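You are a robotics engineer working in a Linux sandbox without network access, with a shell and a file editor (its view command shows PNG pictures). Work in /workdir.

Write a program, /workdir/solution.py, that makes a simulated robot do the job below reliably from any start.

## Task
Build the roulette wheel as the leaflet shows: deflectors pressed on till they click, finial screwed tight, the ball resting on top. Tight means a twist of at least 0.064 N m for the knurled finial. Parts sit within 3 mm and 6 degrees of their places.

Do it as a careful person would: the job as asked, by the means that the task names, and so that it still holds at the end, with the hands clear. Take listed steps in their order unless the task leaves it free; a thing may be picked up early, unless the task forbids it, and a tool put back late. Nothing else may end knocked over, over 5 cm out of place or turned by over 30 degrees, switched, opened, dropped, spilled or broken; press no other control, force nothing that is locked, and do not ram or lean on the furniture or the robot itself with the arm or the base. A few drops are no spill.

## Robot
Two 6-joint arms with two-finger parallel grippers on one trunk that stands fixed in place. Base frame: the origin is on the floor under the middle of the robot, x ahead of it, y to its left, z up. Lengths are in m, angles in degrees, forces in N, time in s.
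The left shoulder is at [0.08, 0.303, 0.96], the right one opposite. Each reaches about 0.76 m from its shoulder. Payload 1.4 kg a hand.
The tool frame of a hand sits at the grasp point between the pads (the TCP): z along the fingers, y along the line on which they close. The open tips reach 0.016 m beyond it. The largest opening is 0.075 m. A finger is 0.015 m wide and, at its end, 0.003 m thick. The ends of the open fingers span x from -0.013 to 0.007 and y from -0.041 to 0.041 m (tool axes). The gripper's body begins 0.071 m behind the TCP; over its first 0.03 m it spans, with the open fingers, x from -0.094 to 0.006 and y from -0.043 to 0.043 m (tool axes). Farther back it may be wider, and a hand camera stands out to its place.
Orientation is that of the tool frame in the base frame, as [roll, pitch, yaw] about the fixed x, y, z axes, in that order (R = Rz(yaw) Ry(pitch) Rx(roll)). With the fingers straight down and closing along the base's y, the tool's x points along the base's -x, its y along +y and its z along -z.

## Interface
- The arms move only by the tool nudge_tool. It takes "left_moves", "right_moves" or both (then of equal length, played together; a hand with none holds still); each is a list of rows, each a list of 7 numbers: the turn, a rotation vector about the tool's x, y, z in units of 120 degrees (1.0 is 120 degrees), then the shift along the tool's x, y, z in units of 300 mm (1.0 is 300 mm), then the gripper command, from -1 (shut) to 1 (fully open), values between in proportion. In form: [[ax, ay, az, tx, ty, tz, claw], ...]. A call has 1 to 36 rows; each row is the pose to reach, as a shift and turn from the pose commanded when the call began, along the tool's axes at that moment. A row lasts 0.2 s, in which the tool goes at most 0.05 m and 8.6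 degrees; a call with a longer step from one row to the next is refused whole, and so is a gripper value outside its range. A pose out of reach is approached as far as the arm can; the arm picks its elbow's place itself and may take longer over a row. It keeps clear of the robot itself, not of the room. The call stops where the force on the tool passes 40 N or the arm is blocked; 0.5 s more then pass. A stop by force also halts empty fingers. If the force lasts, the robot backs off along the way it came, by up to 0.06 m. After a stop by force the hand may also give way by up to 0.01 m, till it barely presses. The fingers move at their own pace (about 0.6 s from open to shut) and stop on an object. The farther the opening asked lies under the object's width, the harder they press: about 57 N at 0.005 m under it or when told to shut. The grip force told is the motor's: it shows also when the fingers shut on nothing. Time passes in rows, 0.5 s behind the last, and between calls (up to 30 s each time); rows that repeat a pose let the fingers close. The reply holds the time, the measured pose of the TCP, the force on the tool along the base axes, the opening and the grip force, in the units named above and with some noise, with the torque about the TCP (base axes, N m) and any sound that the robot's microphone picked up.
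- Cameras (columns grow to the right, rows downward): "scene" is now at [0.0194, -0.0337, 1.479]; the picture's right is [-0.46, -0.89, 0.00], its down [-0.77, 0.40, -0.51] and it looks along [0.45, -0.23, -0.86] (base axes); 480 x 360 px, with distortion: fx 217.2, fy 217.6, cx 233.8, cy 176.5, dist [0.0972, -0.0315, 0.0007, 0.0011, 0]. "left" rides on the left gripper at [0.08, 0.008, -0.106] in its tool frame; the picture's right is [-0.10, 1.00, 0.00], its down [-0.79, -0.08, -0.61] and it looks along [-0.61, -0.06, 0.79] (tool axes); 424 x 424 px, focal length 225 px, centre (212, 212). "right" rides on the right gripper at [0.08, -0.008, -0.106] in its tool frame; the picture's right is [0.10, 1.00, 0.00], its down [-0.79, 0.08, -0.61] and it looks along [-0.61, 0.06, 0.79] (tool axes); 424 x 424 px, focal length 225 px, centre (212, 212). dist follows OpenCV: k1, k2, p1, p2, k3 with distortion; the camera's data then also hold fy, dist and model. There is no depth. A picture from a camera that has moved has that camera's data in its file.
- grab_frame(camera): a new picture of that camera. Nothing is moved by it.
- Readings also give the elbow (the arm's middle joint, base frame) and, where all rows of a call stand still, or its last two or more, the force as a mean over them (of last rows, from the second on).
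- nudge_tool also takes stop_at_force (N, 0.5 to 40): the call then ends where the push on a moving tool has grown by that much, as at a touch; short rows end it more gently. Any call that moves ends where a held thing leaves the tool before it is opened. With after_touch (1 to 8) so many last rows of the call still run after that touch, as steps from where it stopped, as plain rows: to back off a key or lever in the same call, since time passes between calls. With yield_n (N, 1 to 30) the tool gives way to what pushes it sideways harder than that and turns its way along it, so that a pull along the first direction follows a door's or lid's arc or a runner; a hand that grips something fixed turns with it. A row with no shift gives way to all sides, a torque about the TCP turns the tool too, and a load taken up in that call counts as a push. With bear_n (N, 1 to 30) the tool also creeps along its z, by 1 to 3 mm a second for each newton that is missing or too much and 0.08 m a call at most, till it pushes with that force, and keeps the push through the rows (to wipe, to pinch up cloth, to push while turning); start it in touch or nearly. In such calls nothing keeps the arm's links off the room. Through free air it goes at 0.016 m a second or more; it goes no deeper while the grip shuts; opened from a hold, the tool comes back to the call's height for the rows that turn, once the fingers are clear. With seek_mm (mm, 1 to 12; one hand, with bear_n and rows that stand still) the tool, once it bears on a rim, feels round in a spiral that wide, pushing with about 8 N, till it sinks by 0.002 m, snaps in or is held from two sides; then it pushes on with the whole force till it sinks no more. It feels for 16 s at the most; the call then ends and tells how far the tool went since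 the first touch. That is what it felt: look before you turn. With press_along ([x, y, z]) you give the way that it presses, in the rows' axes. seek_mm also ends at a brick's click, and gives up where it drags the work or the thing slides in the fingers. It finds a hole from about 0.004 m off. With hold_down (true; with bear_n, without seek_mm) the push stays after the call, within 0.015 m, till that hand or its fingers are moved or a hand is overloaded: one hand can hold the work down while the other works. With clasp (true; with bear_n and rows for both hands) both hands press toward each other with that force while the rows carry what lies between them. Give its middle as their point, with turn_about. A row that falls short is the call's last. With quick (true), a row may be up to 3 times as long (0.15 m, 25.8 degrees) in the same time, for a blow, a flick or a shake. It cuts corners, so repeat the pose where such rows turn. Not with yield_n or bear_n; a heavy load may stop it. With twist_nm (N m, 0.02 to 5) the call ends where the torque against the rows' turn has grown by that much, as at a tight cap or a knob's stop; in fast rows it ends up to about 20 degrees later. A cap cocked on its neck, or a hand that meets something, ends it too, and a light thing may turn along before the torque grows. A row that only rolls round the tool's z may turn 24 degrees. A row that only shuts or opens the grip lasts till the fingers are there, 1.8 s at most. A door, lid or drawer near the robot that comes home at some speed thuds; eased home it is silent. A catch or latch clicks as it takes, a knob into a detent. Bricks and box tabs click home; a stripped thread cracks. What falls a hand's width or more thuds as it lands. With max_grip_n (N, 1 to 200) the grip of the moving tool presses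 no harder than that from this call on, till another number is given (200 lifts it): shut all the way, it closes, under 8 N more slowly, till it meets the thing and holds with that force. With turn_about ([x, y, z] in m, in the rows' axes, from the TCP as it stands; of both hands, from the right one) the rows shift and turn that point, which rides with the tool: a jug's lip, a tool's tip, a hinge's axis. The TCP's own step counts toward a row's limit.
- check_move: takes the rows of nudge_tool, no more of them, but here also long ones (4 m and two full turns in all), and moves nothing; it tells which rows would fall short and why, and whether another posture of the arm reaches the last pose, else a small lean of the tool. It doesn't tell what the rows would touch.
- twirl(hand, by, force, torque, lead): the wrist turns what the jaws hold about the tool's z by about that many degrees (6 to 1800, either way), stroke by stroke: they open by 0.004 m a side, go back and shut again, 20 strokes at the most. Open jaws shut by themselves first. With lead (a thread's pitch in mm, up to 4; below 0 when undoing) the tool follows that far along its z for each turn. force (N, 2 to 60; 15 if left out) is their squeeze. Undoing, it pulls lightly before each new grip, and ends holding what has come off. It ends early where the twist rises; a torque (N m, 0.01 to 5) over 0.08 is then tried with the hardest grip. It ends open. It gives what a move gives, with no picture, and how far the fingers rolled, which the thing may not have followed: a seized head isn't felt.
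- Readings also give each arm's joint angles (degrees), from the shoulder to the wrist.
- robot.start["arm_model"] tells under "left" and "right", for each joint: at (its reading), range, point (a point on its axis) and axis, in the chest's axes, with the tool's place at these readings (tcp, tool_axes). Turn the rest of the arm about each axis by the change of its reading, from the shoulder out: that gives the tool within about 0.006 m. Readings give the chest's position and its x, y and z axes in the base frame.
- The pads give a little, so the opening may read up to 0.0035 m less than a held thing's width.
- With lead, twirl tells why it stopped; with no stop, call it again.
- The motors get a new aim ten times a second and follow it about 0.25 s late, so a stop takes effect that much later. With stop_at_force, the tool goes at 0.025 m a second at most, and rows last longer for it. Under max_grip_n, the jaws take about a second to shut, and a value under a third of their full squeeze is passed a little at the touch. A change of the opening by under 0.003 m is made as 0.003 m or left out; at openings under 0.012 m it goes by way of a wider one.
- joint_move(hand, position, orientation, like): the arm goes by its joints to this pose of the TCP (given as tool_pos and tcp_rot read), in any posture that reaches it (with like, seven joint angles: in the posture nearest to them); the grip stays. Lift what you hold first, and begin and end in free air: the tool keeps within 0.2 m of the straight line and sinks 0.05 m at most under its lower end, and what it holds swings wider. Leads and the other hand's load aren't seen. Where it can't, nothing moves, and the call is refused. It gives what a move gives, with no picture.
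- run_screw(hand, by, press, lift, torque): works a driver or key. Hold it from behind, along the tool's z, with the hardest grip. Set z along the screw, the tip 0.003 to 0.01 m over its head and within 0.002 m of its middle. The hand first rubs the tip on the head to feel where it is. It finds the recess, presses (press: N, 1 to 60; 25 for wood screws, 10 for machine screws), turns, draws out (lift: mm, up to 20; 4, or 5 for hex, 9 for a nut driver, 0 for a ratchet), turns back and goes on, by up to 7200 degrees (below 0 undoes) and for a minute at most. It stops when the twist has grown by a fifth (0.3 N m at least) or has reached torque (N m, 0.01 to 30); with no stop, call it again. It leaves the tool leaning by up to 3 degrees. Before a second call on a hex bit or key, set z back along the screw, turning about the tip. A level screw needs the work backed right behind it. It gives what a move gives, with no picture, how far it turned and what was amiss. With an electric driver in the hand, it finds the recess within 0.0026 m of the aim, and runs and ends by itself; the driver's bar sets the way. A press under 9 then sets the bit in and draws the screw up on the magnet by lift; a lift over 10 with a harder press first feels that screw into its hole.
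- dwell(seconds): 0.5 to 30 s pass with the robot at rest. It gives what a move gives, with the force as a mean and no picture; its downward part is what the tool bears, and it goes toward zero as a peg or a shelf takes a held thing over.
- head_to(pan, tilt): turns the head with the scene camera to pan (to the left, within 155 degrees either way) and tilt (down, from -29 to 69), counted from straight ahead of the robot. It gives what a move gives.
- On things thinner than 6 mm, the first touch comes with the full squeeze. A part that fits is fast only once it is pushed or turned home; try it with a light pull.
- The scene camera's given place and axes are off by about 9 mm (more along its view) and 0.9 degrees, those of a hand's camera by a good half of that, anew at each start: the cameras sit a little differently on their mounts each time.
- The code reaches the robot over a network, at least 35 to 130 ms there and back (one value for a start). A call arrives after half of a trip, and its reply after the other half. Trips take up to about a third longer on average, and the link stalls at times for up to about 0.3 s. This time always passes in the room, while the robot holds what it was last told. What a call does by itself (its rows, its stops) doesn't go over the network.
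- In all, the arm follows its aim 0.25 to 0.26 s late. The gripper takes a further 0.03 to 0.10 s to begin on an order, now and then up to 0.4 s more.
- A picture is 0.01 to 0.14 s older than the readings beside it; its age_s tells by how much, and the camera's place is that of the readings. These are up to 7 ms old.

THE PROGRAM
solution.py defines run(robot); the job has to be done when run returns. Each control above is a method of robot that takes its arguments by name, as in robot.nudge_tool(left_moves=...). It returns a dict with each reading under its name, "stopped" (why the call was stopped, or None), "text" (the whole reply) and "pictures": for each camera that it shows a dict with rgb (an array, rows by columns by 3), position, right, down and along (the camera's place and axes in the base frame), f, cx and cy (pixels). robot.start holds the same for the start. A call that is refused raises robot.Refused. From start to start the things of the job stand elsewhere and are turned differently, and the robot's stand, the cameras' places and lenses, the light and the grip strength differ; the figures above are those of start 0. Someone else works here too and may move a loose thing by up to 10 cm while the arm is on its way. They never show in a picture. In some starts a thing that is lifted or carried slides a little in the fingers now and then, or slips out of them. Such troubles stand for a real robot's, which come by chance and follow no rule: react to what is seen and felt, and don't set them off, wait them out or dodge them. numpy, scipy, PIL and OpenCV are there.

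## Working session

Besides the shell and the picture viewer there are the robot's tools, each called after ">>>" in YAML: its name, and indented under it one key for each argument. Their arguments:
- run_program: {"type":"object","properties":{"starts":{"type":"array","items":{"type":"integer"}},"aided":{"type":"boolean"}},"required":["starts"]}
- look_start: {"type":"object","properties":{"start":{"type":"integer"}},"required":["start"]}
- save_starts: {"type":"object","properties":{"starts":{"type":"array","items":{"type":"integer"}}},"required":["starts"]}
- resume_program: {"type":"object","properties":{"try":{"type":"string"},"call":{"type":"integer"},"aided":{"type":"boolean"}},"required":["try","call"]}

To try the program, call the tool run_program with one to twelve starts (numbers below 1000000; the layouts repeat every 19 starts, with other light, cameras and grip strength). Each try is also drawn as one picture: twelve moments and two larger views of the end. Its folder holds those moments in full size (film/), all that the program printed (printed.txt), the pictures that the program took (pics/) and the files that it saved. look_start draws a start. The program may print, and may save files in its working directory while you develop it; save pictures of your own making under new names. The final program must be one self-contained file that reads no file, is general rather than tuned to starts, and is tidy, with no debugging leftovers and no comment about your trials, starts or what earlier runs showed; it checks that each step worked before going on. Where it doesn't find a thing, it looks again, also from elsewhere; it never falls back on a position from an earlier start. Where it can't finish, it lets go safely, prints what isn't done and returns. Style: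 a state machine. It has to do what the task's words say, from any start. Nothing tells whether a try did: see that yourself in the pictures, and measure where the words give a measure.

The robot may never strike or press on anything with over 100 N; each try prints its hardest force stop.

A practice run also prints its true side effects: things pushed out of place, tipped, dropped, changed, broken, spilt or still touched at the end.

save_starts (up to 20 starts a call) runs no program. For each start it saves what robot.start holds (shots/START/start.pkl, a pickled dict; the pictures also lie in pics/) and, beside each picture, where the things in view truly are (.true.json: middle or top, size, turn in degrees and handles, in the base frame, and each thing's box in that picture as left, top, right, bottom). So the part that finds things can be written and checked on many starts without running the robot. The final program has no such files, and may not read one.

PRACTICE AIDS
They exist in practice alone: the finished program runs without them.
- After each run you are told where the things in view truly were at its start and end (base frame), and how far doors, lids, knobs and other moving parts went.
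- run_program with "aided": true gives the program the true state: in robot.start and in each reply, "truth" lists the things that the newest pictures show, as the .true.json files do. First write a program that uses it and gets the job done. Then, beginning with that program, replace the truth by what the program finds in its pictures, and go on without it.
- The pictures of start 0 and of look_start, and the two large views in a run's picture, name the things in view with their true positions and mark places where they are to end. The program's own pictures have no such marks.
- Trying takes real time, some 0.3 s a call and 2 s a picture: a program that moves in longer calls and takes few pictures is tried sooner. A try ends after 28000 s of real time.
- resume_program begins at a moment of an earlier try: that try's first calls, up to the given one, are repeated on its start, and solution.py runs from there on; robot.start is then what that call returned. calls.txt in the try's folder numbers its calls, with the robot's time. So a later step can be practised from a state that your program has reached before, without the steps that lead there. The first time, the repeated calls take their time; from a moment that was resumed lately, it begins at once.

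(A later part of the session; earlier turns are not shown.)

```bash
cd /workdir && cat src/a_math.py src/a_trace.py src/b_shapes.py src/c_models.py
```

```text
"""Builds the roulette wheel of the leaflet.

Lengths are in metres and angles in radians.  A pose is a 4 x 4 matrix; "true" poses are those in
the table's frame, as the cameras measure them, "read" poses those that the motors report.
"""
import math
from dataclasses import dataclass
from enum import Enum

import cv2
import numpy as np
from scipy.spatial import ConvexHull
from scipy.spatial.transform import Rotation

MM = 1e-3
DEG = math.pi / 180
TABLE = 0.735
UP = np.array([0.0, 0.0, 1.0])


# ------------------------------------------------------------------------------------ geometry

def norm(v):
    return np.linalg.norm(v, axis=-1)


def unit(v):
    return v / (norm(v)[..., None] + 1e-12)


def dot(a, b):
    return (a * b).sum(-1)


def wrap(angle, period=2 * math.pi):
    return (angle + period / 2) % period - period / 2


def heading(v):
    return np.arctan2(v[..., 1], v[..., 0])


def level(angle):
    """The horizontal unit vector with this heading."""
    return np.stack([np.cos(angle), np.sin(angle), np.zeros_like(angle, float)], -1)


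def rot(vector):
    vector = np.array(vector, float)
    return Rotation.from_rotvec(vector.reshape(-1, 3)).as_matrix().reshape(*vector.shape, 3)


def rotvec(R):
    return Rotation.from_matrix(R.reshape(-1, 3, 3).copy()).as_rotvec().reshape(R.shape[:-1])


def pose(p=(0, 0, 0), R=np.eye(3)):
    p = np.asarray(p, float)
    T = np.zeros(np.broadcast_shapes(p.shape[:-1], R.shape[:-2]) + (4, 4))
    T[..., :3, :3], T[..., :3, 3], T[..., 3, 3] = R, p, 1
    return T


def pos(T):
    return T[..., :3, 3]


def axes(T):
    return T[..., :3, :3]


def inv(T):
    R = np.swapaxes(axes(T), -1, -2)
    return pose(-(R @ T[..., :3, 3:])[..., 0], R)


def apply(T, points):
    return points @ np.swapaxes(axes(T), -1, -2) + T[..., None, :3, 3]


def moved(T, step):
    """T shifted by step[:3] and turned about its own origin by step[3:], in the outer axes."""
    step = np.asarray(step, float)
    return pose(pos(T) + step[..., :3], rot(step[..., 3:]) @ axes(T))


def gap(A, B):
    """The step that takes pose B to pose A."""
    return np.concatenate([pos(A) - pos(B), rotvec(axes(A) @ np.swapaxes(axes(B), -1, -2))], -1)


def raised(T, height):
    return pose(pos(T) + np.multiply.outer(height, UP), axes(T))


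def upright(p, yaw=0.0):
    return pose(p, rot(np.multiply.outer(yaw, UP)))


def tilt_of(T):
    return math.acos(np.clip(T[2, 2], -1, 1))


def hand_axes(yaw, pitch):
    """Fingers down, then tipped by pitch towards the heading yaw; the camera is on the other side."""
    yaw, pitch = np.broadcast_arrays(np.asarray(yaw, float), np.asarray(pitch, float))
    y = level(yaw + math.pi / 2)
    z = np.sin(pitch)[..., None] * level(yaw) - np.cos(pitch)[..., None] * UP
    return np.stack([np.cross(y, z), y, z], -1)


def grid(*ranges):
    return np.stack(np.meshgrid(*ranges, indexing='ij'), -1).reshape(-1, len(ranges))


def steps(reach, step):
    count = round(reach / step)
    return np.arange(-count, count + 1) * step


def spread(shift, turn):
    return np.repeat([shift, turn], 3).astype(float)


# ---------------------------------------------------------------------------------- kinematics

class Chain:
    """One arm's six joints: swing, shoulder, elbow, wrist pitch, wrist yaw and roll."""
    SHOULDER, UPPER, FORE, ELBOW_BEND, WRIST = 0.02, 0.264, 0.2523, 13.77 * DEG, 0.0741
    TOOL, CAMERA = np.array([0.044, 0.0, 0.1663]), np.array([0.1, 0.0, -0.125])
    LOW = np.array([-140, -88, 17, -88, -88, -118]) * DEG
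    HIGH = np.array([140, 118, 175, 88, 88, 118]) * DEG
    MASSES = np.array([1.4, 1.0, 0.8, 0.9])

    def __init__(self, base):
        self.base = np.asarray(base, float)

    def frames(self, q):
        """The tool's pose, a point on each joint's axis, and the axes."""
        out, side = level(q[..., 0]), level(q[..., 0] + math.pi / 2)

        def along(angle):
            return np.sin(angle)[..., None] * out + np.cos(angle)[..., None] * UP

        shoulder = self.base + self.SHOULDER * out
        elbow = shoulder + self.UPPER * along(q[..., 1])
        wrist = elbow + self.FORE * along(q[..., 1] + q[..., 2] - self.ELBOW_BEND)
        link = along(q[..., 1:4].sum(-1))
        centre = wrist + self.WRIST * link
        hinge = np.cross(link, side)
        z = np.cos(q[..., 4:5]) * link + np.sin(q[..., 4:5]) * side
        x = -np.cos(q[..., 5:]) * hinge - np.sin(q[..., 5:]) * np.cross(z, hinge)
        R = np.stack([x, np.cross(z, x), z], -1)
        points = np.stack([self.base + 0 * out, shoulder, elbow, wrist, centre, centre], -2)
        joints = np.stack([UP + 0 * out, side, side, side, hinge, z], -2)
        return pose(centre + R @ self.TOOL, R), points, joints

    def forward(self, q):
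        return self.frames(q)[0]

    def jacobian(self, q):
        T, points, joints = self.frames(q)
        return np.hstack([np.cross(joints, pos(T) - points), joints]).T

    def weight_torques(self, q):
        T, points, joints = self.frames(q)
        p = np.moveaxis(points, -2, 0)
        centres = [(p[1] + p[2]) / 2, (p[2] + p[3]) / 2, p[4], (2 * p[4] + pos(T)) / 3]
        torques = np.zeros(q.shape)
        for centre, mass, last in zip(centres, self.MASSES, (2, 3, 4, 6)):
            torques[..., :last] -= 9.81 * mass * dot(np.cross(centre[..., None, :] - points, UP), joints)[..., :last]
        return torques

    def inverse(self, T):
        """Joint angles with the elbow up; out of reach, the elbow's angle leaves its range."""
        x, z = T[..., :3, 0], T[..., :3, 2]
        centre = pos(T) - axes(T) @ self.TOOL - self.base
        swing = heading(centre)
        out, side = level(swing), level(swing + math.pi / 2)
        lean = np.arctan2(dot(z, out), z[..., 2]) % (2 * math.pi)
        r = dot(centre, out) - self.SHOULDER - self.WRIST * np.sin(lean)
        h = centre[..., 2] - self.WRIST * np.cos(lean)
        cosine = (r * r + h * h - self.UPPER ** 2 - self.FORE ** 2) / (2 * self.UPPER * self.FORE)
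        bend = np.arccos(np.clip(cosine, -1, 1))
        shoulder = np.arctan2(r, h) - np.arctan2(self.FORE * np.sin(bend),
                                                 self.UPPER + self.FORE * np.cos(bend))
        elbow = bend + self.ELBOW_BEND - np.maximum(cosine - 1, 0)
        hinge = unit(np.cross(z, side))
        roll = np.arctan2(-dot(x, np.cross(z, hinge)), -dot(x, hinge))
        yaw = np.arcsin(np.clip(dot(z, side), -1, 1))
        return np.stack([swing, shoulder, elbow, lean - shoulder - elbow, yaw, roll], -1)

    def slack(self, q):
        """How far the joints are from the ends of their ranges, or from taking the camera to the shoulder."""
        room = norm(apply(self.forward(q), self.CAMERA[None])[..., 0, :] - self.base) - 0.125
        return np.minimum(np.minimum(q - self.LOW, self.HIGH - q).min(-1), room / 0.2)

    @staticmethod
    def strain(q):
        """A cost for a nearly straight elbow, at which the joints' friction reads as a great force."""
        return (np.maximum(52 * DEG - q[..., 2], 0) / (16 * DEG)) ** 2


def trace(*items):
    print(*[f'{x:.2f}' if isinstance(x, float) else x for x in items])


# -------------------------------------------------------------------------------------- shapes
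# A solid tells its signed distance from points, and the edges that it shows to an eye, as rows of
# point, tangent and side: 1 or -1 where it is known which side of the edge is brighter, else 0.

NO_EDGES = np.zeros((0, 7))


def line_edge(a, b, spacing, side=0):
    count = max(1, round(norm(b - a) / spacing))
    points = a + np.outer((np.arange(count) + 0.5) / count, b - a)
    return np.column_stack([points, np.tile(unit(b - a), (count, 1)), np.full(count, side)])


def ring_edge(radius, height, spacing, side=0):
    count = int(np.clip(2 * math.pi * radius / spacing, 10, 100))
    angle = np.arange(count) * 2 * math.pi / count
    return np.column_stack([radius * level(angle) + height * UP, level(angle + math.pi / 2),
                            np.full(count, side)])


def carry_edges(T, edges):
    return np.column_stack([apply(T, edges[:, :3]), edges[:, 3:6] @ axes(T).T, edges[:, 6]])


class Lathe:
    """A solid of revolution, from its outline: radius and height in mm, anticlockwise.

    A third number marks a corner that shows as an edge, and gives its side (1: brighter inside).
    """
    CELL, MARGIN = 0.1 * MM, 30

    def __init__(self, *outline, sides=True):
        self.sides = sides
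        self.corners = np.array([c[:2] for c in outline], float) * MM
        self.creases = [(c[0] * MM, c[1] * MM, c[2]) for c in outline if len(c) > 2]
        cells = np.round(self.corners / self.CELL).astype(np.int32) + self.MARGIN
        cells[self.corners[:, 0] == 0, 0] = 0
        solid = np.zeros(cells.max(0)[::-1] + self.MARGIN, np.uint8)
        cv2.fillPoly(solid, [cells], 1)
        self.map = self.CELL * (cv2.distanceTransform(1 - solid, cv2.DIST_L2, 5)
                                - cv2.distanceTransform(solid, cv2.DIST_L2, 5))
        self.points = np.vstack([ring_edge(r, z, 4 * MM)[:, :3] for r, z in self.corners])

    def distance(self, p):
        column = np.hypot(p[..., 0], p[..., 1]) / self.CELL + self.MARGIN
        row = p[..., 2] / self.CELL + self.MARGIN
        i, j = np.clip(row, 0, len(self.map) - 1), np.minimum(column, self.map.shape[1] - 1)
        near = self.map[(i + 0.5).astype(int), (j + 0.5).astype(int)]
        beyond = np.hypot(row - i, column - j) * self.CELL
        return np.where(beyond > 0, np.hypot(near, beyond), near)

    def edges(self, eye, spacing):
        found = [NO_EDGES] + [ring_edge(r, z, spacing, side) for r, z, side in self.creases]
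        for (r0, z0), (r1, z1) in zip(self.corners, np.roll(self.corners, -1, 0)):
            if self.sides and z1 - z0 > 2 * MM:
                cosine = (r0 + (r1 - r0) / (z1 - z0) * (eye[2] - z0)) / max(norm(eye[:2]), 1e-6)
                for sign in (1, -1) if abs(cosine) < 1 else ():
                    out = level(heading(eye) + sign * math.acos(cosine))
                    found.append(line_edge(r0 * out + z0 * UP, r1 * out + z1 * UP, spacing))
        return np.vstack(found)


class Block:
    """The convex hull of some corners, given in mm."""

    def __init__(self, corners, spacing=4 * MM):
        hull = ConvexHull(np.array(corners, float) * MM)
        self.corners = hull.points
        self.planes = np.unique(hull.equations.round(6), axis=0)
        self.creases = [hull.points[np.delete(hull.simplices[face], k)]
                        for face, others in enumerate(hull.neighbors) for k, other in enumerate(others)
                        if other > face and hull.equations[face, :3] @ hull.equations[other, :3] < 0.97]
        self.points = np.vstack([self.corners, self.edges(None, spacing)[:, :3]])

    def distance(self, p):
        return (p @ self.planes[:, :3].T + self.planes[:, 3]).max(-1)

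    def edges(self, eye, spacing):
        return np.vstack([line_edge(a, b, spacing) for a, b in self.creases])


class Ball:
    def __init__(self, radius, side=0):
        self.radius, self.side = radius * MM, side
        self.points = self.radius * unit(np.array([p for p in np.ndindex(3, 3, 3) if p != (1, 1, 1)]) - 1.0)

    def distance(self, p):
        return norm(p) - self.radius

    def edges(self, eye, spacing):
        height = self.radius ** 2 / max(norm(eye), 1.1 * self.radius)
        ring = ring_edge(math.sqrt(self.radius ** 2 - height ** 2), height, spacing, self.side)
        return carry_edges(pose(R=swing_onto(UP, eye)), ring)


class Wire:
    """Straight edges alone, for things whose volume does not matter."""

    def __init__(self, lines):
        self.lines = np.array(lines, float)
        self.points = self.lines.reshape(-1, 3)

    def distance(self, p):
        return np.ones(p.shape[:-1])

    def edges(self, eye, spacing):
        return np.vstack([line_edge(a, b, spacing) for a, b in self.lines])


def swing_onto(a, b):
    """The least rotation that turns direction a into direction b."""
    axis = np.cross(a, b)
    return rot(unit(axis) * np.arctan2(norm(axis), dot(a, b))[..., None])


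class Shape:
    """A union of solids, each given alone or with its pose."""

    def __init__(self, *solids):
        self.solids = [s if isinstance(s, tuple) else (s, np.eye(4)) for s in solids]
        self.points = np.vstack([apply(T, solid.points) for solid, T in self.solids])
        self.centre = (self.points.min(0) + self.points.max(0)) / 2
        self.reach = norm(self.points - self.centre).max()

    def distance(self, p):
        return np.min([solid.distance((p - pos(T)) @ axes(T)) for solid, T in self.solids], 0)

    def hides(self, points, eye):
        """Which of the points this shape hides from the eye."""
        ray = unit(eye - points)
        nearest = dot(self.centre - points, ray)
        half = np.sqrt(np.maximum(self.reach ** 2 - dot(self.centre - points, self.centre - points)
                                  + nearest ** 2, 0))
        enter, leave = np.maximum(nearest - half, 0), np.minimum(nearest + half, norm(eye - points))
        hidden = leave > enter
        along = enter[hidden, None] + np.outer((leave - enter)[hidden], np.linspace(0.08, 1, 40) ** 1.7)
        inside = self.distance(points[hidden, None] + along[..., None] * ray[hidden, None]) < -0.3 * MM
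        hidden[hidden] = inside.any(1)
        return hidden

    def edges(self, eye, spacing):
        edges = np.vstack([carry_edges(T, solid.edges((eye - pos(T)) @ axes(T), spacing))
                           for solid, T in self.solids])
        return edges[~self.hides(edges[:, :3], eye)]


def box(xs, ys, zs):
    return [(x, y, z) for x in xs for y in ys for z in zs]


def at_mm(x, y, z, turn=(0, 0, 0)):
    return pose(np.array([x, y, z]) * MM, rot(turn))


# ----------------------------------------------------------------- the kit, the leaflet, the hand

QUARTERS = np.arange(4) * math.pi / 2
PEG_RADIUS, PEG_BASE, SHOULDER, SPINDLE_TOP = 104 * MM, 50.4 * MM, 113 * MM, 124 * MM

DISH = Lathe((0, 0), (120, 0), (136, 15), (139, 40), (139, 60), (132, 65), (124.2, 62, 1),
             (122, 53), (87.5, 43.8, -1), (87.5, 8), (0, 8), sides=False)
SPINDLE = Lathe((0, 8), (5, 8), (5, 112), (3, 114), (3, 124), (0, 124), sides=False)
PEGS = [(Lathe((0, -1), (5.55, -1), (5.55, 0, 0), (0, 0)), pose(PEG_RADIUS * level(a) + PEG_BASE * UP))
        for a in QUARTERS]
BOWL = Shape(DISH, SPINDLE, *PEGS)
BARE_BOWL, PEGS_ALONE = Shape(DISH), Shape(*PEGS)
LEAFLET = Shape(Block(box((-210, 210), (-96.5, 96.5), (0,)) + box((-210, 210), (56.5,), (265,)), 0.02))

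SPACER = Shape(Lathe((5.1, 0), (11, 0, 0), (11.1, 11.8, 0), (5.1, 11.4, -1)))
BEARING = Shape(Lathe((5, 0), (15, 0), (15, 10, 0), (11.9, 10, 0), (7.4, 10, 0), (4.9, 9.4, 0)))
WHEEL = Shape(Lathe((5, 0), (85, 0, 0), (85, 10, 0), (48.5, 10, 0), (12.2, 10), (12.2, 34, 0), (5, 34, 0)))
CONE = Shape(Lathe((12.3, 0), (49, 0), (49, 2, 0), (18.3, 16, 0), (17.3, 28, 0), (12.3, 28, 0)))
TURRET = Shape(Lathe((5.2, 0), (18.2, 0, 0), (18.2, 2, 0), (11, 7.4, 0), (11, 21), (14.5, 23.5), (14.5, 25, 0),
                     (5.2, 25, 0)))
CROSS = Shape(
    Lathe((5.4, 0), (11.4, 0, 0), (11.4, 10, 0), (5.4, 10, 0)),
    *[(Lathe((0, 10), (2.3, 10), (2.3, 38), (0, 38)), pose(5.3 * MM * UP, swing_onto(UP, level(a))))
      for a in QUARTERS + math.pi / 4],
    *[(Ball(4.5), pose(41.3 * MM * level(a) + 5.3 * MM * UP)) for a in QUARTERS + math.pi / 4])
COLLAR = Shape(Lathe((5.3, 0), (10, 0, 0), (10.2, 6.9, 0), (5.3, 6.7, 0)))
FINIAL = Shape(Lathe((3, 0, 0), (8.8, 0, 0), (13.05, 2.4, 0), (13.05, 18.3, 0), (9, 24, 0), (5.6, 24, 0), (0, 18),
                     (0, 14), (3, 14)))
BALL = Shape((Ball(8.1, 1), at_mm(0, 0, 8)))
STAND = Shape(Lathe((0, 0), (16, 0), (16, 4, 0), (7.3, 4, 0), (7.3, 12, 0), (0, 9)))


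def diamond(length, flank, width, height):
    return box((-length, length), (0,), (height,)) + box((-flank, flank), (-width, width), (height,))


DEFLECTOR = Shape(Block(diamond(12.7, 4.1, 6.2, 0) + diamond(12.7, 4.1, 6.2, 7) + diamond(9.3, 2.9, 4.4, 10.3)))

# The hand, in the tool's frame; a finger's y counts from its pad.
FULL_OPENING, TIP = 0.075, 0.016
FINGER = Block([(6.4, 0, 16), (6.4, 3, 16), (-7.2, 0, 16), (-7.2, 3, 16), (6, 7.5, -11), (6, 23, -48),
                (9.4, 22, -56), (6, 0, -56), (-62, 0, -48), (-62, 20, -52)])
FINGER_LINES = np.array([[(5.8, 3.2, 13.4), (5.8, 6.8, -6.8)], [(5.8, 8.7, -13.8), (5.85, 21.25, -44.0)],
                         [(6.6, 22.45, -49.1), (9.0, 21.3, -54.2)], [(3.0, -0.4, 14.25), (-4.5, -0.2, 14.4)],
                         [(-9.6, -0.05, 11.75), (-40.3, 1.5, -23.4)]]) * MM
PALM_LINE = np.array([(4.4, -19, -75), (4.6, 34, -75)]) * MM
PALM = Block(box((-94, 6), (-46, 46), (-58, -101)), 8 * MM)
MOTOR = Block(box((-74, -14), (-30, 30), (-101, -200)), 15 * MM)
CAMERA = Block(box((103.5,), (-10, 10), (-124, -136)) + box((92,), (-24, 24), (-110, -140))
               + box((70,), (-28, 28), (-100, -140)), 8 * MM)
CAMERA_BAR = Block(box((-14, 80), (-12, 12), (-110, -122)), 10 * MM)


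def sides(points, opening):
    """Points of one finger, for both fingers."""
    return [(points + [0, opening / 2, 0]) * [1, sign, 1] for sign in (1, -1)]


def hand_points(opening):
    return np.vstack(sides(FINGER.points, opening) + [b.points for b in (PALM, MOTOR, CAMERA, CAMERA_BAR)]
                     + [grid(np.arange(-80, 0, 14), np.arange(-35, 36, 14), [-68]) * MM])


@dataclass(eq=False)
class Thing:
    """A shape at a place: on the table, or relative to the arm or thing that carries it."""
    shape: Shape
    place: np.ndarray = None
    carrier: object = None
    name: str = 'bowl'

    @property
    def pose(self):
        return self.carrier.pose @ self.place if self.carrier else self.place

    @property
    def centre(self):
        return apply(self.pose, self.shape.centre[None])[0]

    def local(self, points):
        T = self.pose
        return (points - pos(T)) @ axes(T)

    def hides(self, points, eye):
        return self.shape.hides(self.local(points), self.local(eye))

    def hand_over(self, carrier):
        T = self.pose
        self.carrier, self.place = carrier, inv(carrier.pose) @ T if carrier else T


def clearance(points, things, enough=0.03):
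    """The least distance from the things for each set of points, told up to `enough`."""
    least = np.full(points.shape[:-1], float(enough))
    for thing in things:
        near = norm(points - thing.centre) < thing.shape.reach + enough
        if near.any():
            least[near] = np.minimum(least[near], thing.shape.distance(thing.local(points[near])))
    return least.min(-1)


def orange(image):
    """From 0 to 1: how much a colour is that of light wood."""
    r, g, b = np.moveaxis(image, -1, 0)
    return np.clip(np.minimum((g - b) / 0.15, (r - g) / 0.12) / (r + 25), 0, 1) * np.clip(r / 70, 0, 1)


def brass(image):
    r, g, b = np.moveaxis(image, -1, 0)
    return np.clip(np.minimum(g - b - 0.8 * (r - g), 2 * (r - g) + g - b) / (r + 15) / 0.22 - 0.25, 0, 1)


def red(image):
    r, g, b = np.moveaxis(image, -1, 0)
    return np.clip(np.minimum((r - 2 * g + np.minimum(g, b)) / 0.25, (r - b) / 0.15 - 1.3 * (r + 25)) / (r + 25), 0, 1)


def green(image):
    r, g, b = np.moveaxis(image, -1, 0)
    return np.clip((g - np.maximum(r, b)) / (g + 25) / 0.15 - 0.3, 0, 1)


def white(image):
    return np.log(image.min(-1) + 10) / 1.2


def jagged(image):
    """Bare metal has no colour of its own, but it shows corners and glints."""
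    light = cv2.GaussianBlur(np.log(image.mean(-1) + 30), (0, 0), 0.8)
    corners = np.sqrt(np.maximum(cv2.cornerMinEigenVal(light, 5), 0))
    glint = cv2.dilate(light, np.ones((9, 9))) - cv2.medianBlur(np.uint8(40 * light), 41) / 40
    return np.clip((corners - 2 * np.median(corners)) / 0.04, 0, 1) * np.clip(glint / 0.12 - 0.4, 0, 1)


@dataclass(eq=False)
class Kind:
    """A kind of part: how it looks, how it is held and where it goes.  Lengths are given in mm."""
    name: str
    shape: Shape
    paint: object          # its colour,
    ring: tuple            # and the radius and height of a circle on it that shows this colour
    least: float           # the score from which a fit counts
    width: float           # between the fingers
    lows: tuple            # how far above its base the fingertips may be
    seat: float            # the height of its base in the bowl
    gate: float = 124      # the top of what it goes over
    copies: int = 36       # in how many turns it looks alike
    yaws: tuple = (0,)     # the ways to grip it within one such turn, in degrees
    leans: tuple = ()      # how else than flat it may lie, in degrees
    floors: tuple = (0,)   # how high above the table it may rest

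    def __post_init__(self):
        self.ring, self.width, self.lows, self.seat, self.gate, self.floors = (
            np.multiply(length, MM) for length in (self.ring, self.width, self.lows, self.seat, self.gate, self.floors))
        self.period = 2 * math.pi / self.copies
        self.radius, self.height = norm(self.shape.points[:, :2]).max(), self.shape.points[:, 2].max()
        pitches = [*range(-35, 63, 4)] + [-90, -70, -50, 75, 90, 105, 120] * (90 in self.leans)
        self.yaw, self.pitch, low = (grid(self.yaws, pitches, self.lows) * [DEG, DEG, 1]).T
        self.sideways = abs(self.pitch - 13 * DEG) > 50 * DEG    # only for a part that lies on its side
        R, edge = hand_axes(self.yaw, self.pitch), 3 * MM * np.clip(self.pitch / (20 * DEG), -1, 1) * ~self.sideways
        rise = np.where(self.sideways, self.height / 2, low + (6.8 * MM - abs(edge)) * abs(np.sin(self.pitch)))
        tips = np.outer(rise, UP) - edge[:, None] * R[..., 0] + 6 * MM * self.sideways[:, None] * R[..., 2]
        self.pinch = low - self.lows[0]
        self.drop = max(0.0, 0.046 - self.seat - self.lows[0])    # any deeper, the spindle would meet the palm
        self.turns = upright((0, 0, 0), np.arange(self.copies) * self.period)
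        self.grasps = self.turns[:, None] @ pose(tips - TIP * R[..., 2], R)

    def rests(self, place, flat):
        """The poses in which it may lie at a place on the table: flat, or else leaning."""
        yaws = np.arange(0, self.period - DEG, 12 * DEG) if self.copies > 1 else [0]
        leaning = np.multiply(self.leans, DEG), np.arange(12) * 30 * DEG
        lean, yaw, floor = grid(*(([0], yaws) if flat else leaning), self.floors).T
        R = rot(np.outer(yaw, UP)) @ rot(np.outer(lean, [0, 1, 0]))
        T = pose(place - R @ self.shape.centre, R)
        return raised(T, TABLE + floor - apply(T, self.shape.points)[..., 2].min(-1))


# The plainest come first: what is found is masked in the search for the rest.
KINDS = {kind.name: kind for kind in (
    Kind('wheel', WHEEL, red, (62, 10), 0.38, 24.4, (16, 27), 30, copies=1, yaws=tuple(range(0, 360, 10))),
    Kind('cone', CONE, orange, (30, 10), 0.65, 35, (18,), 40, gate=64, leans=(9,)),
    Kind('turret', TURRET, brass, (9, 13), 0.4, 28, (14,), 68, leans=(9, 24, 90)),
    Kind('finial', FINIAL, brass, (7, 12), 0.4, 26.2, (5,), 113, leans=(24, 90)),
    Kind('bearing', BEARING, red, (10, 10), 0.55, 30, (2.5,), 20),
    Kind('collar', COLLAR, red, (7.5, 7), 0.65, 20, (2,), 104),
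    Kind('ball', BALL, white, (3, 16), 1.15, 16, (4.5,), 134.8, gate=134.8, floors=(10, 0)),
    Kind('spacer', SPACER, white, (8, 12), 0.8, 22, (2.5,), 8, leans=(90,)),
    Kind('cross', CROSS, jagged, (9, 10), 0.3, 22.8, (2.5,), 93, copies=4),
    Kind('deflector', DEFLECTOR, jagged, (5, 7), 0.24, 12.4, (2,), 50.2, gate=56.2, copies=2, yaws=(0, 36, -36)))}


class Part(Thing):
    def __init__(self, kind):
        super().__init__(kind.shape)
        self.kind, self.name = kind, kind.name
        self.grasp = self.gripped = None
        self.inspected, self.tried = False, []    # looked at closely where it lies; the closing lines tried there

    @property
    def askew(self):
        return tilt_of(self.pose) > 4 * DEG and self.name != 'ball'
```

```bash
cd /workdir && cat src/d_vision.py
```

```text
# -------------------------------------------------------------------------------------- vision

def sample(image, pixels):
    """Bilinear values of an image at an array of (column, row) positions."""
    flat = pixels.reshape(-1, 2).astype(np.float32)
    padded = np.vstack([flat, np.zeros((-len(flat) % 1024 + 1024, 2), np.float32)]).reshape(-1, 1024, 2)
    values = cv2.remap(image, padded, None, cv2.INTER_LINEAR, borderMode=cv2.BORDER_REPLICATE)
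    return values.reshape(padded.size // 2, -1)[:len(flat)].reshape(*pixels.shape[:-1], values.size // len(padded) // 1024)


class View:
    """A picture with the pose of its pinhole camera."""

    def __init__(self, rgb, camera, focal, centre):
        self.image = rgb.astype(np.float32)
        self.camera, self.focal, self.centre = camera, focal, np.asarray(centre, float)
        self.open = np.zeros(rgb.shape[:2], np.uint8)
        self.open[3:-3, 3:-3] = 1
        self.fields = {}
        self.grain = 1.5 * np.median(np.abs(cv2.Laplacian(self.image, cv2.CV_32F))) / 4.5

    @property
    def eye(self):
        return pos(self.camera)

    def project(self, points):
        local = (points - self.eye) @ axes(self.camera)
        return local[..., :2] / np.maximum(local[..., 2:], 1e-3) * self.focal + self.centre

    def land(self, pixels, height):
        """Where the rays of these pixels meet a level plane."""
        flat = (np.asarray(pixels, float) - self.centre) / self.focal
        rays = np.concatenate([flat, np.ones_like(flat[..., :1])], -1) @ axes(self.camera).T
        return self.eye + rays * (height - self.eye[2]) / np.minimum(rays[..., 2:], -1e-3)

    def cover(self, points, margin=2):
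        """Leaves out the part of the picture that the convex hull of these points takes up."""
        hull = cv2.convexHull(np.int32(np.clip(self.project(points), -9999, 9999).round()))
        cv2.fillConvexPoly(self.open, hull, 0)
        cv2.polylines(self.open, [hull], True, 0, 2 * margin + 1)

    def cover_shape(self, shape, T, margin=3):
        for solid, place in shape.solids:
            points = apply(T @ place, solid.points)
            points = points[(points - self.eye) @ self.camera[:3, 2] > 0.02]
            if len(points):
                self.cover(points, margin)
        self.fields = {}

    def shows(self, pixels):
        return sample(self.open, pixels)[..., 0] > 0

    def in_sight(self, points, others):
        seen = self.shows(self.project(points))
        for other in others:
            seen[seen] = ~other.hides(points[seen], self.eye)
        return seen

    def takes_in(self, places):
        """Which places of the table it sees from near and steeply enough to tell small things."""
        near = norm(places - self.eye) < min(0.46, 2 * (self.eye[2] - TABLE))
        return near & (abs(self.project(places) - self.centre).max(-1) < self.centre.max())

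    def field(self, blur):
        """The direction of the edge at each pixel, as its doubled angle, whatever the contrast."""
        if blur not in self.fields:
            gx, gy = (cv2.Sobel(self.image, cv2.CV_32F, *d, scale=0.125) for d in ((1, 0), (0, 1)))
            xx, yy, xy = dot(gx, gx), dot(gy, gy), dot(gx, gy)
            energy = cv2.GaussianBlur(xx + yy, (0, 0), 1.5) + 2 + 4 * self.grain ** 2
            angles = np.dstack([xx - yy, 2 * xy]) * (self.open / energy)[..., None]
            self.fields[blur] = cv2.GaussianBlur(angles.astype(np.float32), (0, 0), blur)
        return self.fields[blur]

    def outline(self, shape, T, others=(), every=2.5, whole=False):
        """The edges that the shape shows at this pose, in its own frame, `every` pixels apart."""
        eye = (self.eye - pos(T)) @ axes(T)
        edges = shape.edges(eye, every * norm(eye - shape.centre) / self.focal)
        return edges if whole else edges[self.in_sight(apply(T, edges[:, :3]), others)]

    def trace(self, edges, T):
        """Pixels and normals of the edges; a normal points to the brighter side, where known."""
        pixels = self.project(apply(T, edges[:, :3]))
        along = unit(self.project(apply(T, edges[:, :3] + 1e-4 * edges[:, 3:6])) - pixels)
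        return pixels, along[..., ::-1] * [1, -1] * np.where(edges[:, 6:] < 0, -1, 1)

    def agreement(self, pixels, normals, blur):
        """From -1 to 1: how well the picture's edges run along the given ones."""
        f, (x, y) = sample(self.field(blur), pixels), np.moveaxis(normals, -1, 0)
        return f[..., 0] * (x * x - y * y) + f[..., 1] * 2 * x * y

    def score(self, edges, T, blur=0.7):
        return self.agreement(*self.trace(edges, T), blur).sum(-1) / max(len(edges), 1)

    def score_shifts(self, edges, T, shifts, blur):
        normals = self.trace(edges, T)[1]
        pixels = self.project(apply(T, edges[:, :3]) + shifts[:, None])
        return self.agreement(pixels, normals, blur).sum(-1) / max(len(edges), 1)

    def edge_offsets(self, pixels, normals, sided, reach):
        """How far along each normal the likeliest edge lies, and its strength."""
        span = np.arange(-reach - 1.5, reach + 1.51, 0.25)
        line = pixels[:, None] + span[:, None] * normals[:, None]
        across = normals[:, None, ::-1] * [1, -1]
        profile = sum(sample(self.image, line + k * across) for k in (-1, 0, 1)) / 3
        change, span = profile[:, 6:] - profile[:, :-6], span[3:-3]
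        strength = np.where(sided[:, None] & (change.sum(-1) < 0), 0, norm(change))
        peak = np.zeros(strength.shape, bool)
        peak[:, 2:-2] = (strength[:, 2:-2] >= strength[:, 1:-3]) & (strength[:, 2:-2] > strength[:, 3:-1])
        best = np.argmax(peak * np.sqrt(strength) * np.exp(-0.5 * (span / (0.8 * reach)) ** 2), 1)
        rows, found = np.arange(len(best)), best > 0
        a, b, c = (strength[rows, np.maximum(best, 2) + k] for k in (-2, 0, 2))
        return span[best] + 0.5 * np.clip(0.5 * (a - c) / np.minimum(a - 2 * b + c, -1e-6), -1, 1), b * found

    def equations(self, edges, T, reach):
        """Linear equations for the step that lays the edges on the picture's."""
        pixels, normals = self.trace(edges, T)
        offsets, strength = self.edge_offsets(pixels, normals, edges[:, 6] != 0, reach)
        points = apply(T, edges[:, :3])
        depth = (points - self.eye) @ self.camera[:3, 2]
        slope = np.column_stack([self.focal * normals, -dot(normals, pixels - self.centre)])
        slope = (slope / depth[:, None]) @ axes(self.camera).T
        weights = strength ** 2 / (strength ** 2 + (4 + 4 * self.grain) ** 2)
        return np.hstack([slope, np.cross(points - pos(T), slope)]), offsets, weights


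@dataclass
class Fit:
    pose: np.ndarray
    covariance: np.ndarray
    score: float
    count: int


def fit(sights, start, prior, covariance, reaches, others=(), noise=0.5):
    """Refines a pose on the edges in (view, shape) pairs, from a prior pose and its covariance."""
    T, known = start, np.linalg.inv(covariance)
    total = known
    for reach in reaches:
        outlines = [(view, view.outline(shape, T, others)) for view, shape in sights]
        if sum(len(edges) for _, edges in outlines) < 8:
            return Fit(start, covariance, 0.0, 0)
        J, offsets, weights = map(np.concatenate, zip(*[view.equations(edges, T, reach)
                                                        for view, edges in outlines if len(edges)]))
        step = np.zeros(6)
        for scale in np.linspace(1, 0.3, 4) * reach:
            w = weights / (1 + ((offsets - J @ step) / scale) ** 2) / noise ** 2
            total = known + (J.T * w) @ J
            step = np.linalg.solve(total, J.T @ (w * offsets) + known @ gap(prior, T))
        T = moved(T, step)
    score = sum(view.score(edges, T) * len(edges) for view, edges in outlines) / len(J)
    return Fit(T, np.linalg.inv(total), float(score), len(J))


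def search(view, shape, prior, covariance, others=(), count=1200):
    """The pose that fits best within the prior's spread: draws, keeps the best and draws round them."""
    size = view.focal * shape.reach / norm(view.eye - pos(prior))
    edges = view.outline(shape, prior, others, every=np.clip(size / 15, 2, 9))
    if len(edges) < 8:
        return Fit(prior, covariance, 0.0, 0)
    sizes, directions = np.linalg.eigh(covariance)
    root = (directions * np.sqrt(np.maximum(sizes, 0))).T
    draws = np.random.default_rng(0).normal(size=(count, 6))
    blur = float(np.clip(view.focal * math.sqrt(np.trace(covariance[:2, :2])) / norm(view.eye - pos(prior)) / 5, 1, 3))
    kept = np.zeros((1, 6))
    for scale in (1.6, 0.5, 0.2, 0.08):
        tried = np.resize(kept, draws.shape) + scale * draws
        scores = view.score(edges, moved(prior, tried @ root), round(max(1, blur * min(2 * scale, 1))))
        kept = tried[np.argsort(0.004 * dot(tried, tried) - scores)[:count // 40]]
    return fit([(view, shape)], moved(prior, kept[0] @ root), prior, covariance, (2.5, 1.5, 1.5), others)


def misreading(eye, thing, distrust=1):
    """The covariance of what a picture gets wrong about a thing, above all a small one's distance."""
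    ray = thing.centre - eye
    blur = 0.3 * norm(ray) / 225
    covariance = variances(spread(blur, blur / thing.shape.reach))
    covariance[:3, :3] += np.outer(ray, ray) * (distrust * blur / thing.shape.reach) ** 2
    return covariance


def variances(*sigmas):
    return np.diag(np.hstack(sigmas) ** 2)


def standing(shift, turn):
    """The covariance of a pose that rests flat on the table."""
    return variances([shift, shift, 0.2 * MM, 0.1 * DEG, 0.1 * DEG, turn])


def camera_of(picture):
    R = np.column_stack([picture['right'], picture['down'], picture['along']])
    return pose(picture['position'], Rotation.from_matrix(R).as_matrix())


def head_view(picture):
    f, centre = picture['f'], np.array([picture['cx'], picture['cy']]) - 0.5
    lens = np.array([[f, 0, centre[0]], [0, picture.get('fy', f), centre[1]], [0, 0, 1]])
    square = np.array([[f, 0, centre[0]], [0, f, centre[1]], [0, 0, 1]])
    rgb = cv2.undistort(picture['rgb'], lens, np.asarray(picture.get('dist', np.zeros(5))), None, square)
    return View(rgb, camera_of(picture), f, centre)


def fit_mount(nominal, views):
    """The camera's pose on the hand, from the fingers' edges in its views."""
    sights = []
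    for view in views:
        lines = np.vstack(sides(FINGER_LINES, view.opening) + [PALM_LINE[None]])
        sights.append((View(view.image, np.eye(4), view.focal, view.centre), Shape(Wire(apply(inv(nominal), lines)))))
    shifts = grid(steps(9 * MM, MM), steps(9 * MM, MM), steps(24 * MM, 1.5 * MM))
    scores = sum(view.score_shifts(view.outline(shape, np.eye(4), every=7), np.eye(4), shifts, 1.5)
                 for view, shape in sights[:3])
    found = fit(sights, pose(shifts[scores.argmax()]), np.eye(4), variances(spread(8 * MM, 0.4 * DEG)),
                (3, 2, 1.5, 1.5))
    return nominal @ inv(found.pose), found.score


def spot_bowl(view):
    """The bowl in a picture from afar: a ring of light wood, dark within and without."""
    places = grid(np.arange(0.1, 1.0, 0.008), np.arange(-1.0, 1.0, 0.008), [TABLE])
    places = places[view.shows(view.project(places))]
    wood = (orange(view.image) * view.open).astype(np.float32)

    def share(radius, height):
        ring = radius * level(np.arange(24) * math.pi / 12) + height * UP
        return sample(wood, view.project(places[:, None] + ring)).mean((1, 2))

    scores = share(0.106, 0.052) - (share(0.06, 0.045) + share(0.155, 0.06)) / 2
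    T = pose(places[scores.argmax()])
    found = fit([(view, BOWL)], T, T, variances([0.03, 0.03, 2 * MM], [0.01] * 3), (3, 2, 1.5))
    return pos(found.pose), scores.max()


def spot_leaflet(view, bowl):
    """The leaflet behind the bowl: a bright leaning rectangle that faces it."""
    light = np.log(view.image.min(-1) + 20).astype(np.float32)
    u, v = grid(np.linspace(-1, 1, 9), np.linspace(-1, 1, 7)).T
    rim = np.maximum(abs(u), abs(v)) == 1

    def face(grow):
        up = 0.5 + v[rim] * (0.5 + grow / 0.306)
        return np.column_stack([u[rim] * (0.21 + grow), 0.153 * up - 0.0965, 0.265 * up])

    def contrast(T, width):
        inner, outer = (sample(light, view.project(apply(T, face(g))))[..., 0] for g in (-width, width))
        return np.clip(inner - outer, -0.3, 0.8).mean(-1)

    yaw, aside, back = grid(heading(bowl) - math.pi / 2 + steps(100, 4) * DEG,
                            steps(0.21, 0.015), np.arange(0.24, 0.44, 0.015)).T
    T = upright(bowl + aside[:, None] * level(yaw) + back[:, None] * level(yaw + math.pi / 2), yaw)
    best = T[contrast(T, 0.016).argmax()]
    for size, width in ((0.005, 0.009), (0.002, 0.005)):
        x, y, yaw = grid(steps(4, 1), steps(4, 1), steps(4, 1)).T * size
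        T = moved(best, np.column_stack([x, y, 0 * x, 0 * x, 0 * x, 4 * yaw]))
        scores = contrast(T, width)
        best = T[scores.argmax()]
    return best, scores.max()


def overlap(view, kind, T):
    """How well a kind's colour fills its outline at this pose, and nothing else near it."""
    shape, eye = kind.shape, (view.eye - pos(T)) @ axes(T)
    screen = shape.reach * grid(steps(1.4, 0.1), steps(1.4, 0.1), [-1])
    screen = shape.centre + screen @ swing_onto(UP, eye - shape.centre).T
    screen = screen[view.shows(view.project(apply(T, screen)))]
    inside, paint = shape.hides(screen, eye), kind.paint(sample(view.image, view.project(apply(T, screen))))
    if inside.all() or not inside.any():
        return 0.0
    painted = paint > (np.median(paint[inside]) + np.median(paint[~inside])) / 2
    return (inside & painted).sum() / (inside | painted).sum()


def judged(view, kind, found):
    """Bare metal is known by its edges alone, so these must fit better where it is than beside it.

    The brass parts have much the same edges, but differ in their outlines.
    """
    if kind.paint is brass and found.count:
        found.score += 2 * (overlap(view, kind, found.pose) - 0.75)
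    if kind.paint is jagged and found.count:
        beside = 0.012 * level(np.arange(48) * 7.5 * DEG)
        found.score -= max(view.score_shifts(view.outline(kind.shape, found.pose), found.pose, beside, 0.7).max(), 0)
    return found


def likely_places(view, kind, count):
    """Places on the table that have more of a kind's colour than their surroundings."""
    paint, ring = np.float32(kind.paint(view.image)), level(np.arange(20) * math.pi / 10)
    places = grid(view.eye[0] + steps(0.36, 3 * MM), view.eye[1] + steps(0.36, 3 * MM), [TABLE])
    places = places[view.takes_in(places)]

    def mean(radius):
        pixels = view.project(places[:, None] + radius * ring + kind.ring[1] * UP)
        shown = view.shows(pixels)
        return (sample(paint, pixels)[..., 0] * shown).sum(1) / np.maximum(shown.sum(1), 1), shown.mean(1)

    (inner, inner_shown), (outer, outer_shown) = mean(kind.ring[0]), mean(kind.radius + 8 * MM)
    contrast = (inner - outer) * (inner_shown > 0.55) * (outer_shown > 0.25)
    for _ in range(count):
        if contrast.max(initial=0) > 0.4:
            place = places[contrast.argmax()]
            contrast[norm(places - place) < np.clip(kind.radius, 0.02, 0.04)] = 0
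            yield place


def spot_part(view, kind, place):
    """The best fit of a kind of part near a place, however it rests there."""
    span = np.clip(0.6 * kind.shape.reach, 7 * MM, 15 * MM)
    shifts = grid(steps(span, 1.2 * MM), steps(span, 1.2 * MM), [0])
    every = np.clip(view.focal * kind.shape.reach / norm(view.eye - place) / 8, 2, 9)

    def coarse(T):
        scores = view.score_shifts(view.outline(kind.shape, T, every=every, whole=True), T, shifts, 1.0)
        return scores.max(), pose(pos(T) + shifts[scores.argmax()], axes(T))

    def fine(T, lean):
        found = fit([(view, kind.shape)], T, T, variances([4 * MM, 4 * MM, 3 * MM, lean, lean, 10 * DEG]),
                    (2.5, 1.5, 1.5))
        found.score *= min(1, found.count / (0.7 * len(view.outline(kind.shape, found.pose, whole=True))))
        return judged(view, kind, found)

    def best(flat):
        starts = sorted(map(coarse, kind.rests(place, flat)), key=lambda start: -start[0])
        return max((fine(T, (1 if flat else 8) * DEG) for _, T in starts[:2]), key=lambda found: found.score)

    flat = best(True)
    leaning = best(False) if kind.leans else flat
    return leaning if leaning.score > flat.score + 0.1 and tilt_of(leaning.pose) > 4 * DEG else flat


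def green_pocket(view, T):
    """Where the green pocket lies on a wheel at this pose; None if it does not show."""
    angles = np.arange(360) * DEG
    pixels = view.project(apply(T, np.multiply.outer([0.056, 0.061, 0.066], level(angles)) + 10 * MM * UP))
    share = (green(sample(view.image, pixels)) * view.shows(pixels)).mean(0)
    near = abs(wrap(angles - angles[:, None])) < 8 * DEG
    sums = near @ share
    return heading((share * near[sums.argmax()]) @ level(angles)) if sums.max() > 4 else None
```

```bash
cd /workdir && cat src/e_arm.py
```

```text
# --------------------------------------------------------------------------- calibration and arms

class Trouble(Exception):
    """A step did not work out as planned."""


class Calibration:
    """A Kalman filter over the errors of both arms' readings and the places of the things seen.

    An arm's errors: six joint offsets, shift and tilt of its base, the give of three joints under
    weight, a step in the tool's frame, and what is left over in each joint at the present posture.
    """
    LEFT_OVER = np.full(6, 0.12 * DEG)
    SIGMAS = np.hstack([np.array([0.8, 0.6, 0.6, 2.5, 1.5, 4]) * DEG, [5 * MM] * 3, [0.3 * DEG, 0.5 * DEG],
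                        [0.001, 0.002, 0.003], spread(0.8 * MM, 0.25 * DEG), LEFT_OVER])
    SIZE = len(SIGMAS)

    def __init__(self):
        self.errors = np.zeros((2, self.SIZE))
        self.errors[:, 10:14] = -0.7 * DEG, 0.0008, 0, 0.0055
        self.things, self.postures = [], np.zeros((2, 6))
        self.covariance = variances(self.SIGMAS, self.SIGMAS)

    def span(self, item):
        if isinstance(item, Thing):
            return 2 * self.SIZE + 6 * self.things.index(item) + np.arange(6)
        return item.index * self.SIZE + np.arange(self.SIZE)

    def put(self, thing, T, covariance):
        """Starts afresh with a thing at about this pose."""
        if thing not in self.things:
            self.things.append(thing)
            self.covariance = np.pad(self.covariance, (0, 6))
        span = self.span(thing)
        thing.carrier, thing.place = None, T
        self.covariance[span], self.covariance[:, span] = 0, 0
        self.covariance[np.ix_(span, span)] = covariance

    def hand(self, arm, q, errors=None):
        """The true pose of the tool at these angles of the joints."""
        e = self.errors[arm.index] if errors is None else errors
        bent = q + e[..., :6] + e[..., 20:]
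        bent[..., 1:4] += e[..., 11:14] * arm.chain.weight_torques(q)[..., 1:4]
        base = pose(arm.chain.base + e[..., 6:9], rot(e[..., 9:11] @ np.eye(2, 3))) @ pose(-arm.chain.base)
        return base @ arm.chain.forward(bent) @ pose(e[..., 14:17], rot(e[..., 17:20]))

    def visit(self, arm, q):
        """Turns to another posture: what was left over at the last one fades as the joints move on."""
        keep, rest = math.exp(-norm(q - self.postures[arm.index]) / (40 * DEG)), self.span(arm)[-6:]
        self.postures[arm.index] = q
        self.errors[arm.index, -6:] *= keep
        self.covariance[rest] *= keep
        self.covariance[:, rest] *= keep
        self.covariance[rest, rest] += (1 - keep ** 2) * self.LEFT_OVER ** 2

    def slopes(self, view, thing):
        """How a thing seems to step in a view with each of the unknowns."""
        hands = self.hand(view.arm, view.links, self.errors[view.arm.index] + 1e-5 * np.eye(self.SIZE))
        slopes = np.zeros((6, len(self.covariance)))
        slopes[:, self.span(view.arm)] = gap(view.hand @ inv(hands) @ thing.pose, thing.pose).T / 1e-5
        slopes[:, self.span(thing)] = np.eye(6)
        return slopes

    def doubt(self, view, thing):
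        """How far from its pose a thing may seem to be in a view."""
        view.recall()
        slopes = self.slopes(view, thing)
        return slopes @ self.covariance @ slopes.T + misreading(view.eye, thing)

    def learn(self, view, thing, found):
        """Takes in a fit that began from the thing's pose and its doubt."""
        doubt = self.doubt(view, thing)
        gain = self.covariance @ self.slopes(view, thing).T @ np.linalg.inv(doubt)
        change = gain @ gap(found.pose, thing.pose)
        self.covariance -= gain @ (doubt - found.covariance) @ gain.T
        self.errors += change[:2 * self.SIZE].reshape(2, -1)
        for other, step in zip(self.things, change[2 * self.SIZE:].reshape(-1, 6)):
            if other.place is not None and not other.carrier:
                other.place = moved(other.place, step)
        view.recall()

    def save(self):
        return self.errors.copy(), self.covariance.copy(), self.postures.copy(), [t.place for t in self.things]

    def restore(self, saved):
        self.errors, self.covariance, self.postures, places = saved
        for thing, place in zip(self.things, places):
            thing.place = place


class HandView(View):
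    """A picture of a hand's camera, which keeps the posture that it was taken in."""

    def __init__(self, arm, picture):
        super().__init__(picture['rgb'], None, picture['f'], (picture['cx'] - 0.5, picture['cy'] - 0.5))
        self.arm, self.links, self.opening = arm, arm.links, arm.opening
        self.recall()

    def recall(self):
        """Brings the camera's pose up to date with the calibration."""
        self.arm.calibration.visit(self.arm, self.links)
        self.hand = self.arm.calibration.hand(self.arm, self.links)
        self.camera = self.hand @ self.arm.mount

    def without_hand(self):
        self.recall()
        for corners in sides(FINGER.corners, self.opening) + [PALM.corners]:
            self.cover(apply(self.hand, corners))
        self.fields = {}
        return self

    def share_in_sight(self, thing):
        """How much of a thing's outline lies in the open part of the picture, if it is near enough."""
        self.recall()
        edges = self.outline(thing.shape, thing.pose, every=5, whole=True)
        points = apply(thing.pose, edges[:, :3])
        return np.mean(self.shows(self.project(points)) & (norm(points - self.eye) < 0.5)) if len(points) else 0.0

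    def spot(self, kind, place):
        """The best fit of a kind of part near a place, with its pose in the hand's frame."""
        found = spot_part(self, kind, place)
        found.pose = inv(self.hand) @ found.pose
        return found


class Arm:
    """One arm: its readings, its command, its camera, and its moves in true poses."""
    ROW_SHIFT, ROW_TURN, MOST_ROWS = 0.04, 7.5 * DEG, 36
    PLAY = np.array([0.14, 0, 0, 0, 0.09, 0.04]) * DEG
    STIFFNESS = np.array([80, 80, 80, 10, 10, 10])
    DEAD = PLAY + np.array([0.14, 0.32, 0.18, 0.14, 0.16, 0.18]) * DEG

    def __init__(self, robot, side, calibration):
        self.robot, self.side, self.calibration = robot, side, calibration
        self.index, self.sign = (0, 1) if side == 'left' else (1, -1)
        self.chain = Chain(np.add(robot.start['chest position'], [0.06, 0.3 * self.sign, 0]))
        self.q, self.play, self.sounds = None, np.zeros(6), ''
        self.take(robot.start)
        self.command, self.sag, self.taken_up = self.read, np.zeros(6), np.zeros(6)
        self.claw = 1.0
        self.held = None
        self.mount = self.first_mount = inv(self.read) @ camera_of(robot.start['pictures'][side])

    def take(self, reply):
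        self.reply = reply
        turn = Rotation.from_euler('xyz', reply[self.side + '_tcp_rot'], degrees=True)
        self.read = pose(reply[self.side + '_tool_pos'], turn.as_matrix())
        self.opening = reply[self.side + '_gripper_width']
        self.force = np.array(reply[self.side + '_force'])
        self.sounds += str(reply.get('heard') or '')
        before, self.q = self.q, self.chain.inverse(self.read)
        if before is not None:
            self.play = np.clip(self.play - (self.q - before), -self.PLAY, self.PLAY)
        self.calibration.visit(self, self.links)

    @property
    def links(self):
        """The joints' angles, which trail the motors' by their play."""
        return self.q + self.play

    @property
    def pose(self):
        return self.calibration.hand(self, self.links)

    def distance(self, places):
        return norm((places - self.chain.base)[..., :2])

    def joints_for(self, T):
        """The joints' angles at which the tool has this true pose."""
        read = T @ inv(self.pose) @ self.read
        for _ in range(3):
            q = self.chain.inverse(read)
            read = T @ inv(self.calibration.hand(self, q)) @ self.chain.forward(q)
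        return self.chain.inverse(read)

    def reaches(self, T):
        """The joints' slack at true poses."""
        return self.chain.slack(self.joints_for(T))

    def send(self, commands, touching=False, **options):
        """Runs through commanded poses, a row each.  In free air, notes how the joints sag."""
        for first in range(0, len(commands), self.MOST_ROWS):
            batch = np.array(commands[first:first + self.MOST_ROWS])
            relative = inv(self.command) @ batch
            rows = np.column_stack([rotvec(axes(relative)) / (120 * DEG), pos(relative) / 0.3,
                                    np.full(len(batch), self.claw)])
            self.take(self.robot.nudge_tool(**{self.side + '_moves': rows.tolist()}, **options))
            for turn in np.diff(self.chain.inverse(np.array([self.command, *batch])), axis=0):
                self.taken_up = np.clip(self.taken_up + turn, -self.DEAD, self.DEAD)
            self.command = batch[-1]
            if self.reply['stopped']:
                self.command = self.read
                return False
            if 'out of reach' in self.reply['text']:
                self.command = self.chain.forward(self.links + self.taken_up + self.sag)
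                return False
        if not touching:
            self.sag += 0.7 * (self.chain.inverse(self.command) - self.links - self.taken_up - self.sag)
        return True

    def eased(self, path, pace=1.0):
        """The poses of path(0..1) in rows that begin and end gently."""
        fine = gap(path(np.linspace(0, 1, 21)[1:]), path(np.linspace(0, 1, 21)[:-1]))
        rows = 20 * max(norm(fine[:, :3]).max() / self.ROW_SHIFT, norm(fine[:, 3:]).max() / self.ROW_TURN) / pace
        speeds = np.ones(max(1, math.ceil(rows)))
        if len(speeds) > 1:
            speeds = np.hstack([0.4, speeds, 0.5, 0.15])
        return path(np.cumsum(speeds) / speeds.sum())

    def swing(self, goal, pace=1.0):
        """Goes to a posture, straight in the joints' space."""
        for _ in range(5):
            q = self.chain.inverse(self.command)
            if self.send(self.eased(lambda u: self.chain.forward(q + np.outer(u, goal + self.sag - q)), pace)):
                return
            if not self.reply['stopped'] and abs(self.q - goal).max() < 3 * DEG:
                return
            if not self.chain.strain(self.q):
                break
            pace = min(pace, 0.4)
        raise Trouble(f'the {self.side} arm was stopped: {self.reply["stopped"] or "out of reach"}')

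    def glide(self, command, pace=1.0, **options):
        """Moves the commanded pose in a straight line."""
        step = gap(command, self.command)
        return self.send(self.eased(lambda u: moved(self.command, np.outer(u, step)), pace), **options)

    def command_for(self, T, push=(0, 0, 0)):
        """The command that takes the tool to a true pose, there to push with the fingertips by a force."""
        goal = self.joints_for(T)
        take_up = np.clip(self.taken_up + 3 * (goal - self.links), -self.DEAD, self.DEAD)
        give = np.hstack([push, np.cross(TIP * T[:3, 2], push)]) @ self.chain.jacobian(goal) / self.STIFFNESS
        return self.chain.forward(goal + self.sag + take_up + give)

    def line(self, T, push=(0, 0, 0), **options):
        return self.glide(self.command_for(T, push), 0.3, **options)

    def miss(self, T):
        """How far the fingertips are from a pose; height counts less, a degree as a millimetre."""
        tips = pose([0, 0, TIP])
        step = gap(T @ tips, self.pose @ tips)
        return max(norm(step[:2]), abs(step[2]) / 1.5, norm(step[3:] * [1, 1, 0.5]) * 0.7 * MM / DEG)

    def settle(self, T, within=0.7 * MM):
        """Moves and corrects till the soft joints have truly brought the tool to a pose."""
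        sag, misses = self.sag.copy(), [self.miss(T)]
        while misses[-1] > within and len(misses) < 8:
            self.line(T)
            misses.append(self.miss(T))
            if len(misses) > 2 and min(misses[-2:]) > max(3 * MM, 0.75 * misses[-2]):
                self.sag = sag
                trace('blocked', np.array(misses) / MM, self.force)
                raise Trouble(f'something is in the way of the {self.side} hand')

    def rise(self, height, **options):
        self.line(raised(self.pose, height), **options)

    def dab(self, T):
        """Comes down through a pose by the shoulder alone, which is surer than by three sticking joints."""
        shoulder = np.eye(6)[1]
        turn = shoulder / self.distance(pos(T))
        self.settle(self.calibration.hand(self, self.joints_for(T) - 3 * MM * turn), 0.5 * MM)
        goal = self.chain.inverse(self.command) + 11 * MM * turn + shoulder * (self.DEAD - self.taken_up)
        self.glide(self.chain.forward(goal), 0.2, touching=True)

    def set_opening(self, opening, **options):
        self.claw = float(np.clip(2 * opening / FULL_OPENING - 1, -1, 1))
        self.send([self.command] * 2, touching=True, **options)

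    def picture(self):
        return HandView(self, self.robot.grab_frame(camera=self.side)['pictures'][self.side])

    def view(self):
        return self.picture().without_hand()

    def clearance(self, T, things, floor=0.0):
        """How near the hand, with what it holds, comes to the things at true poses."""
        points = hand_points(self.opening)
        if self.held:
            points = np.vstack([points, apply(self.held.place, self.held.shape.points)])
        points = apply(T, points)
        return np.minimum(clearance(points, things), points[..., 2].min(-1) - TABLE - floor)
```

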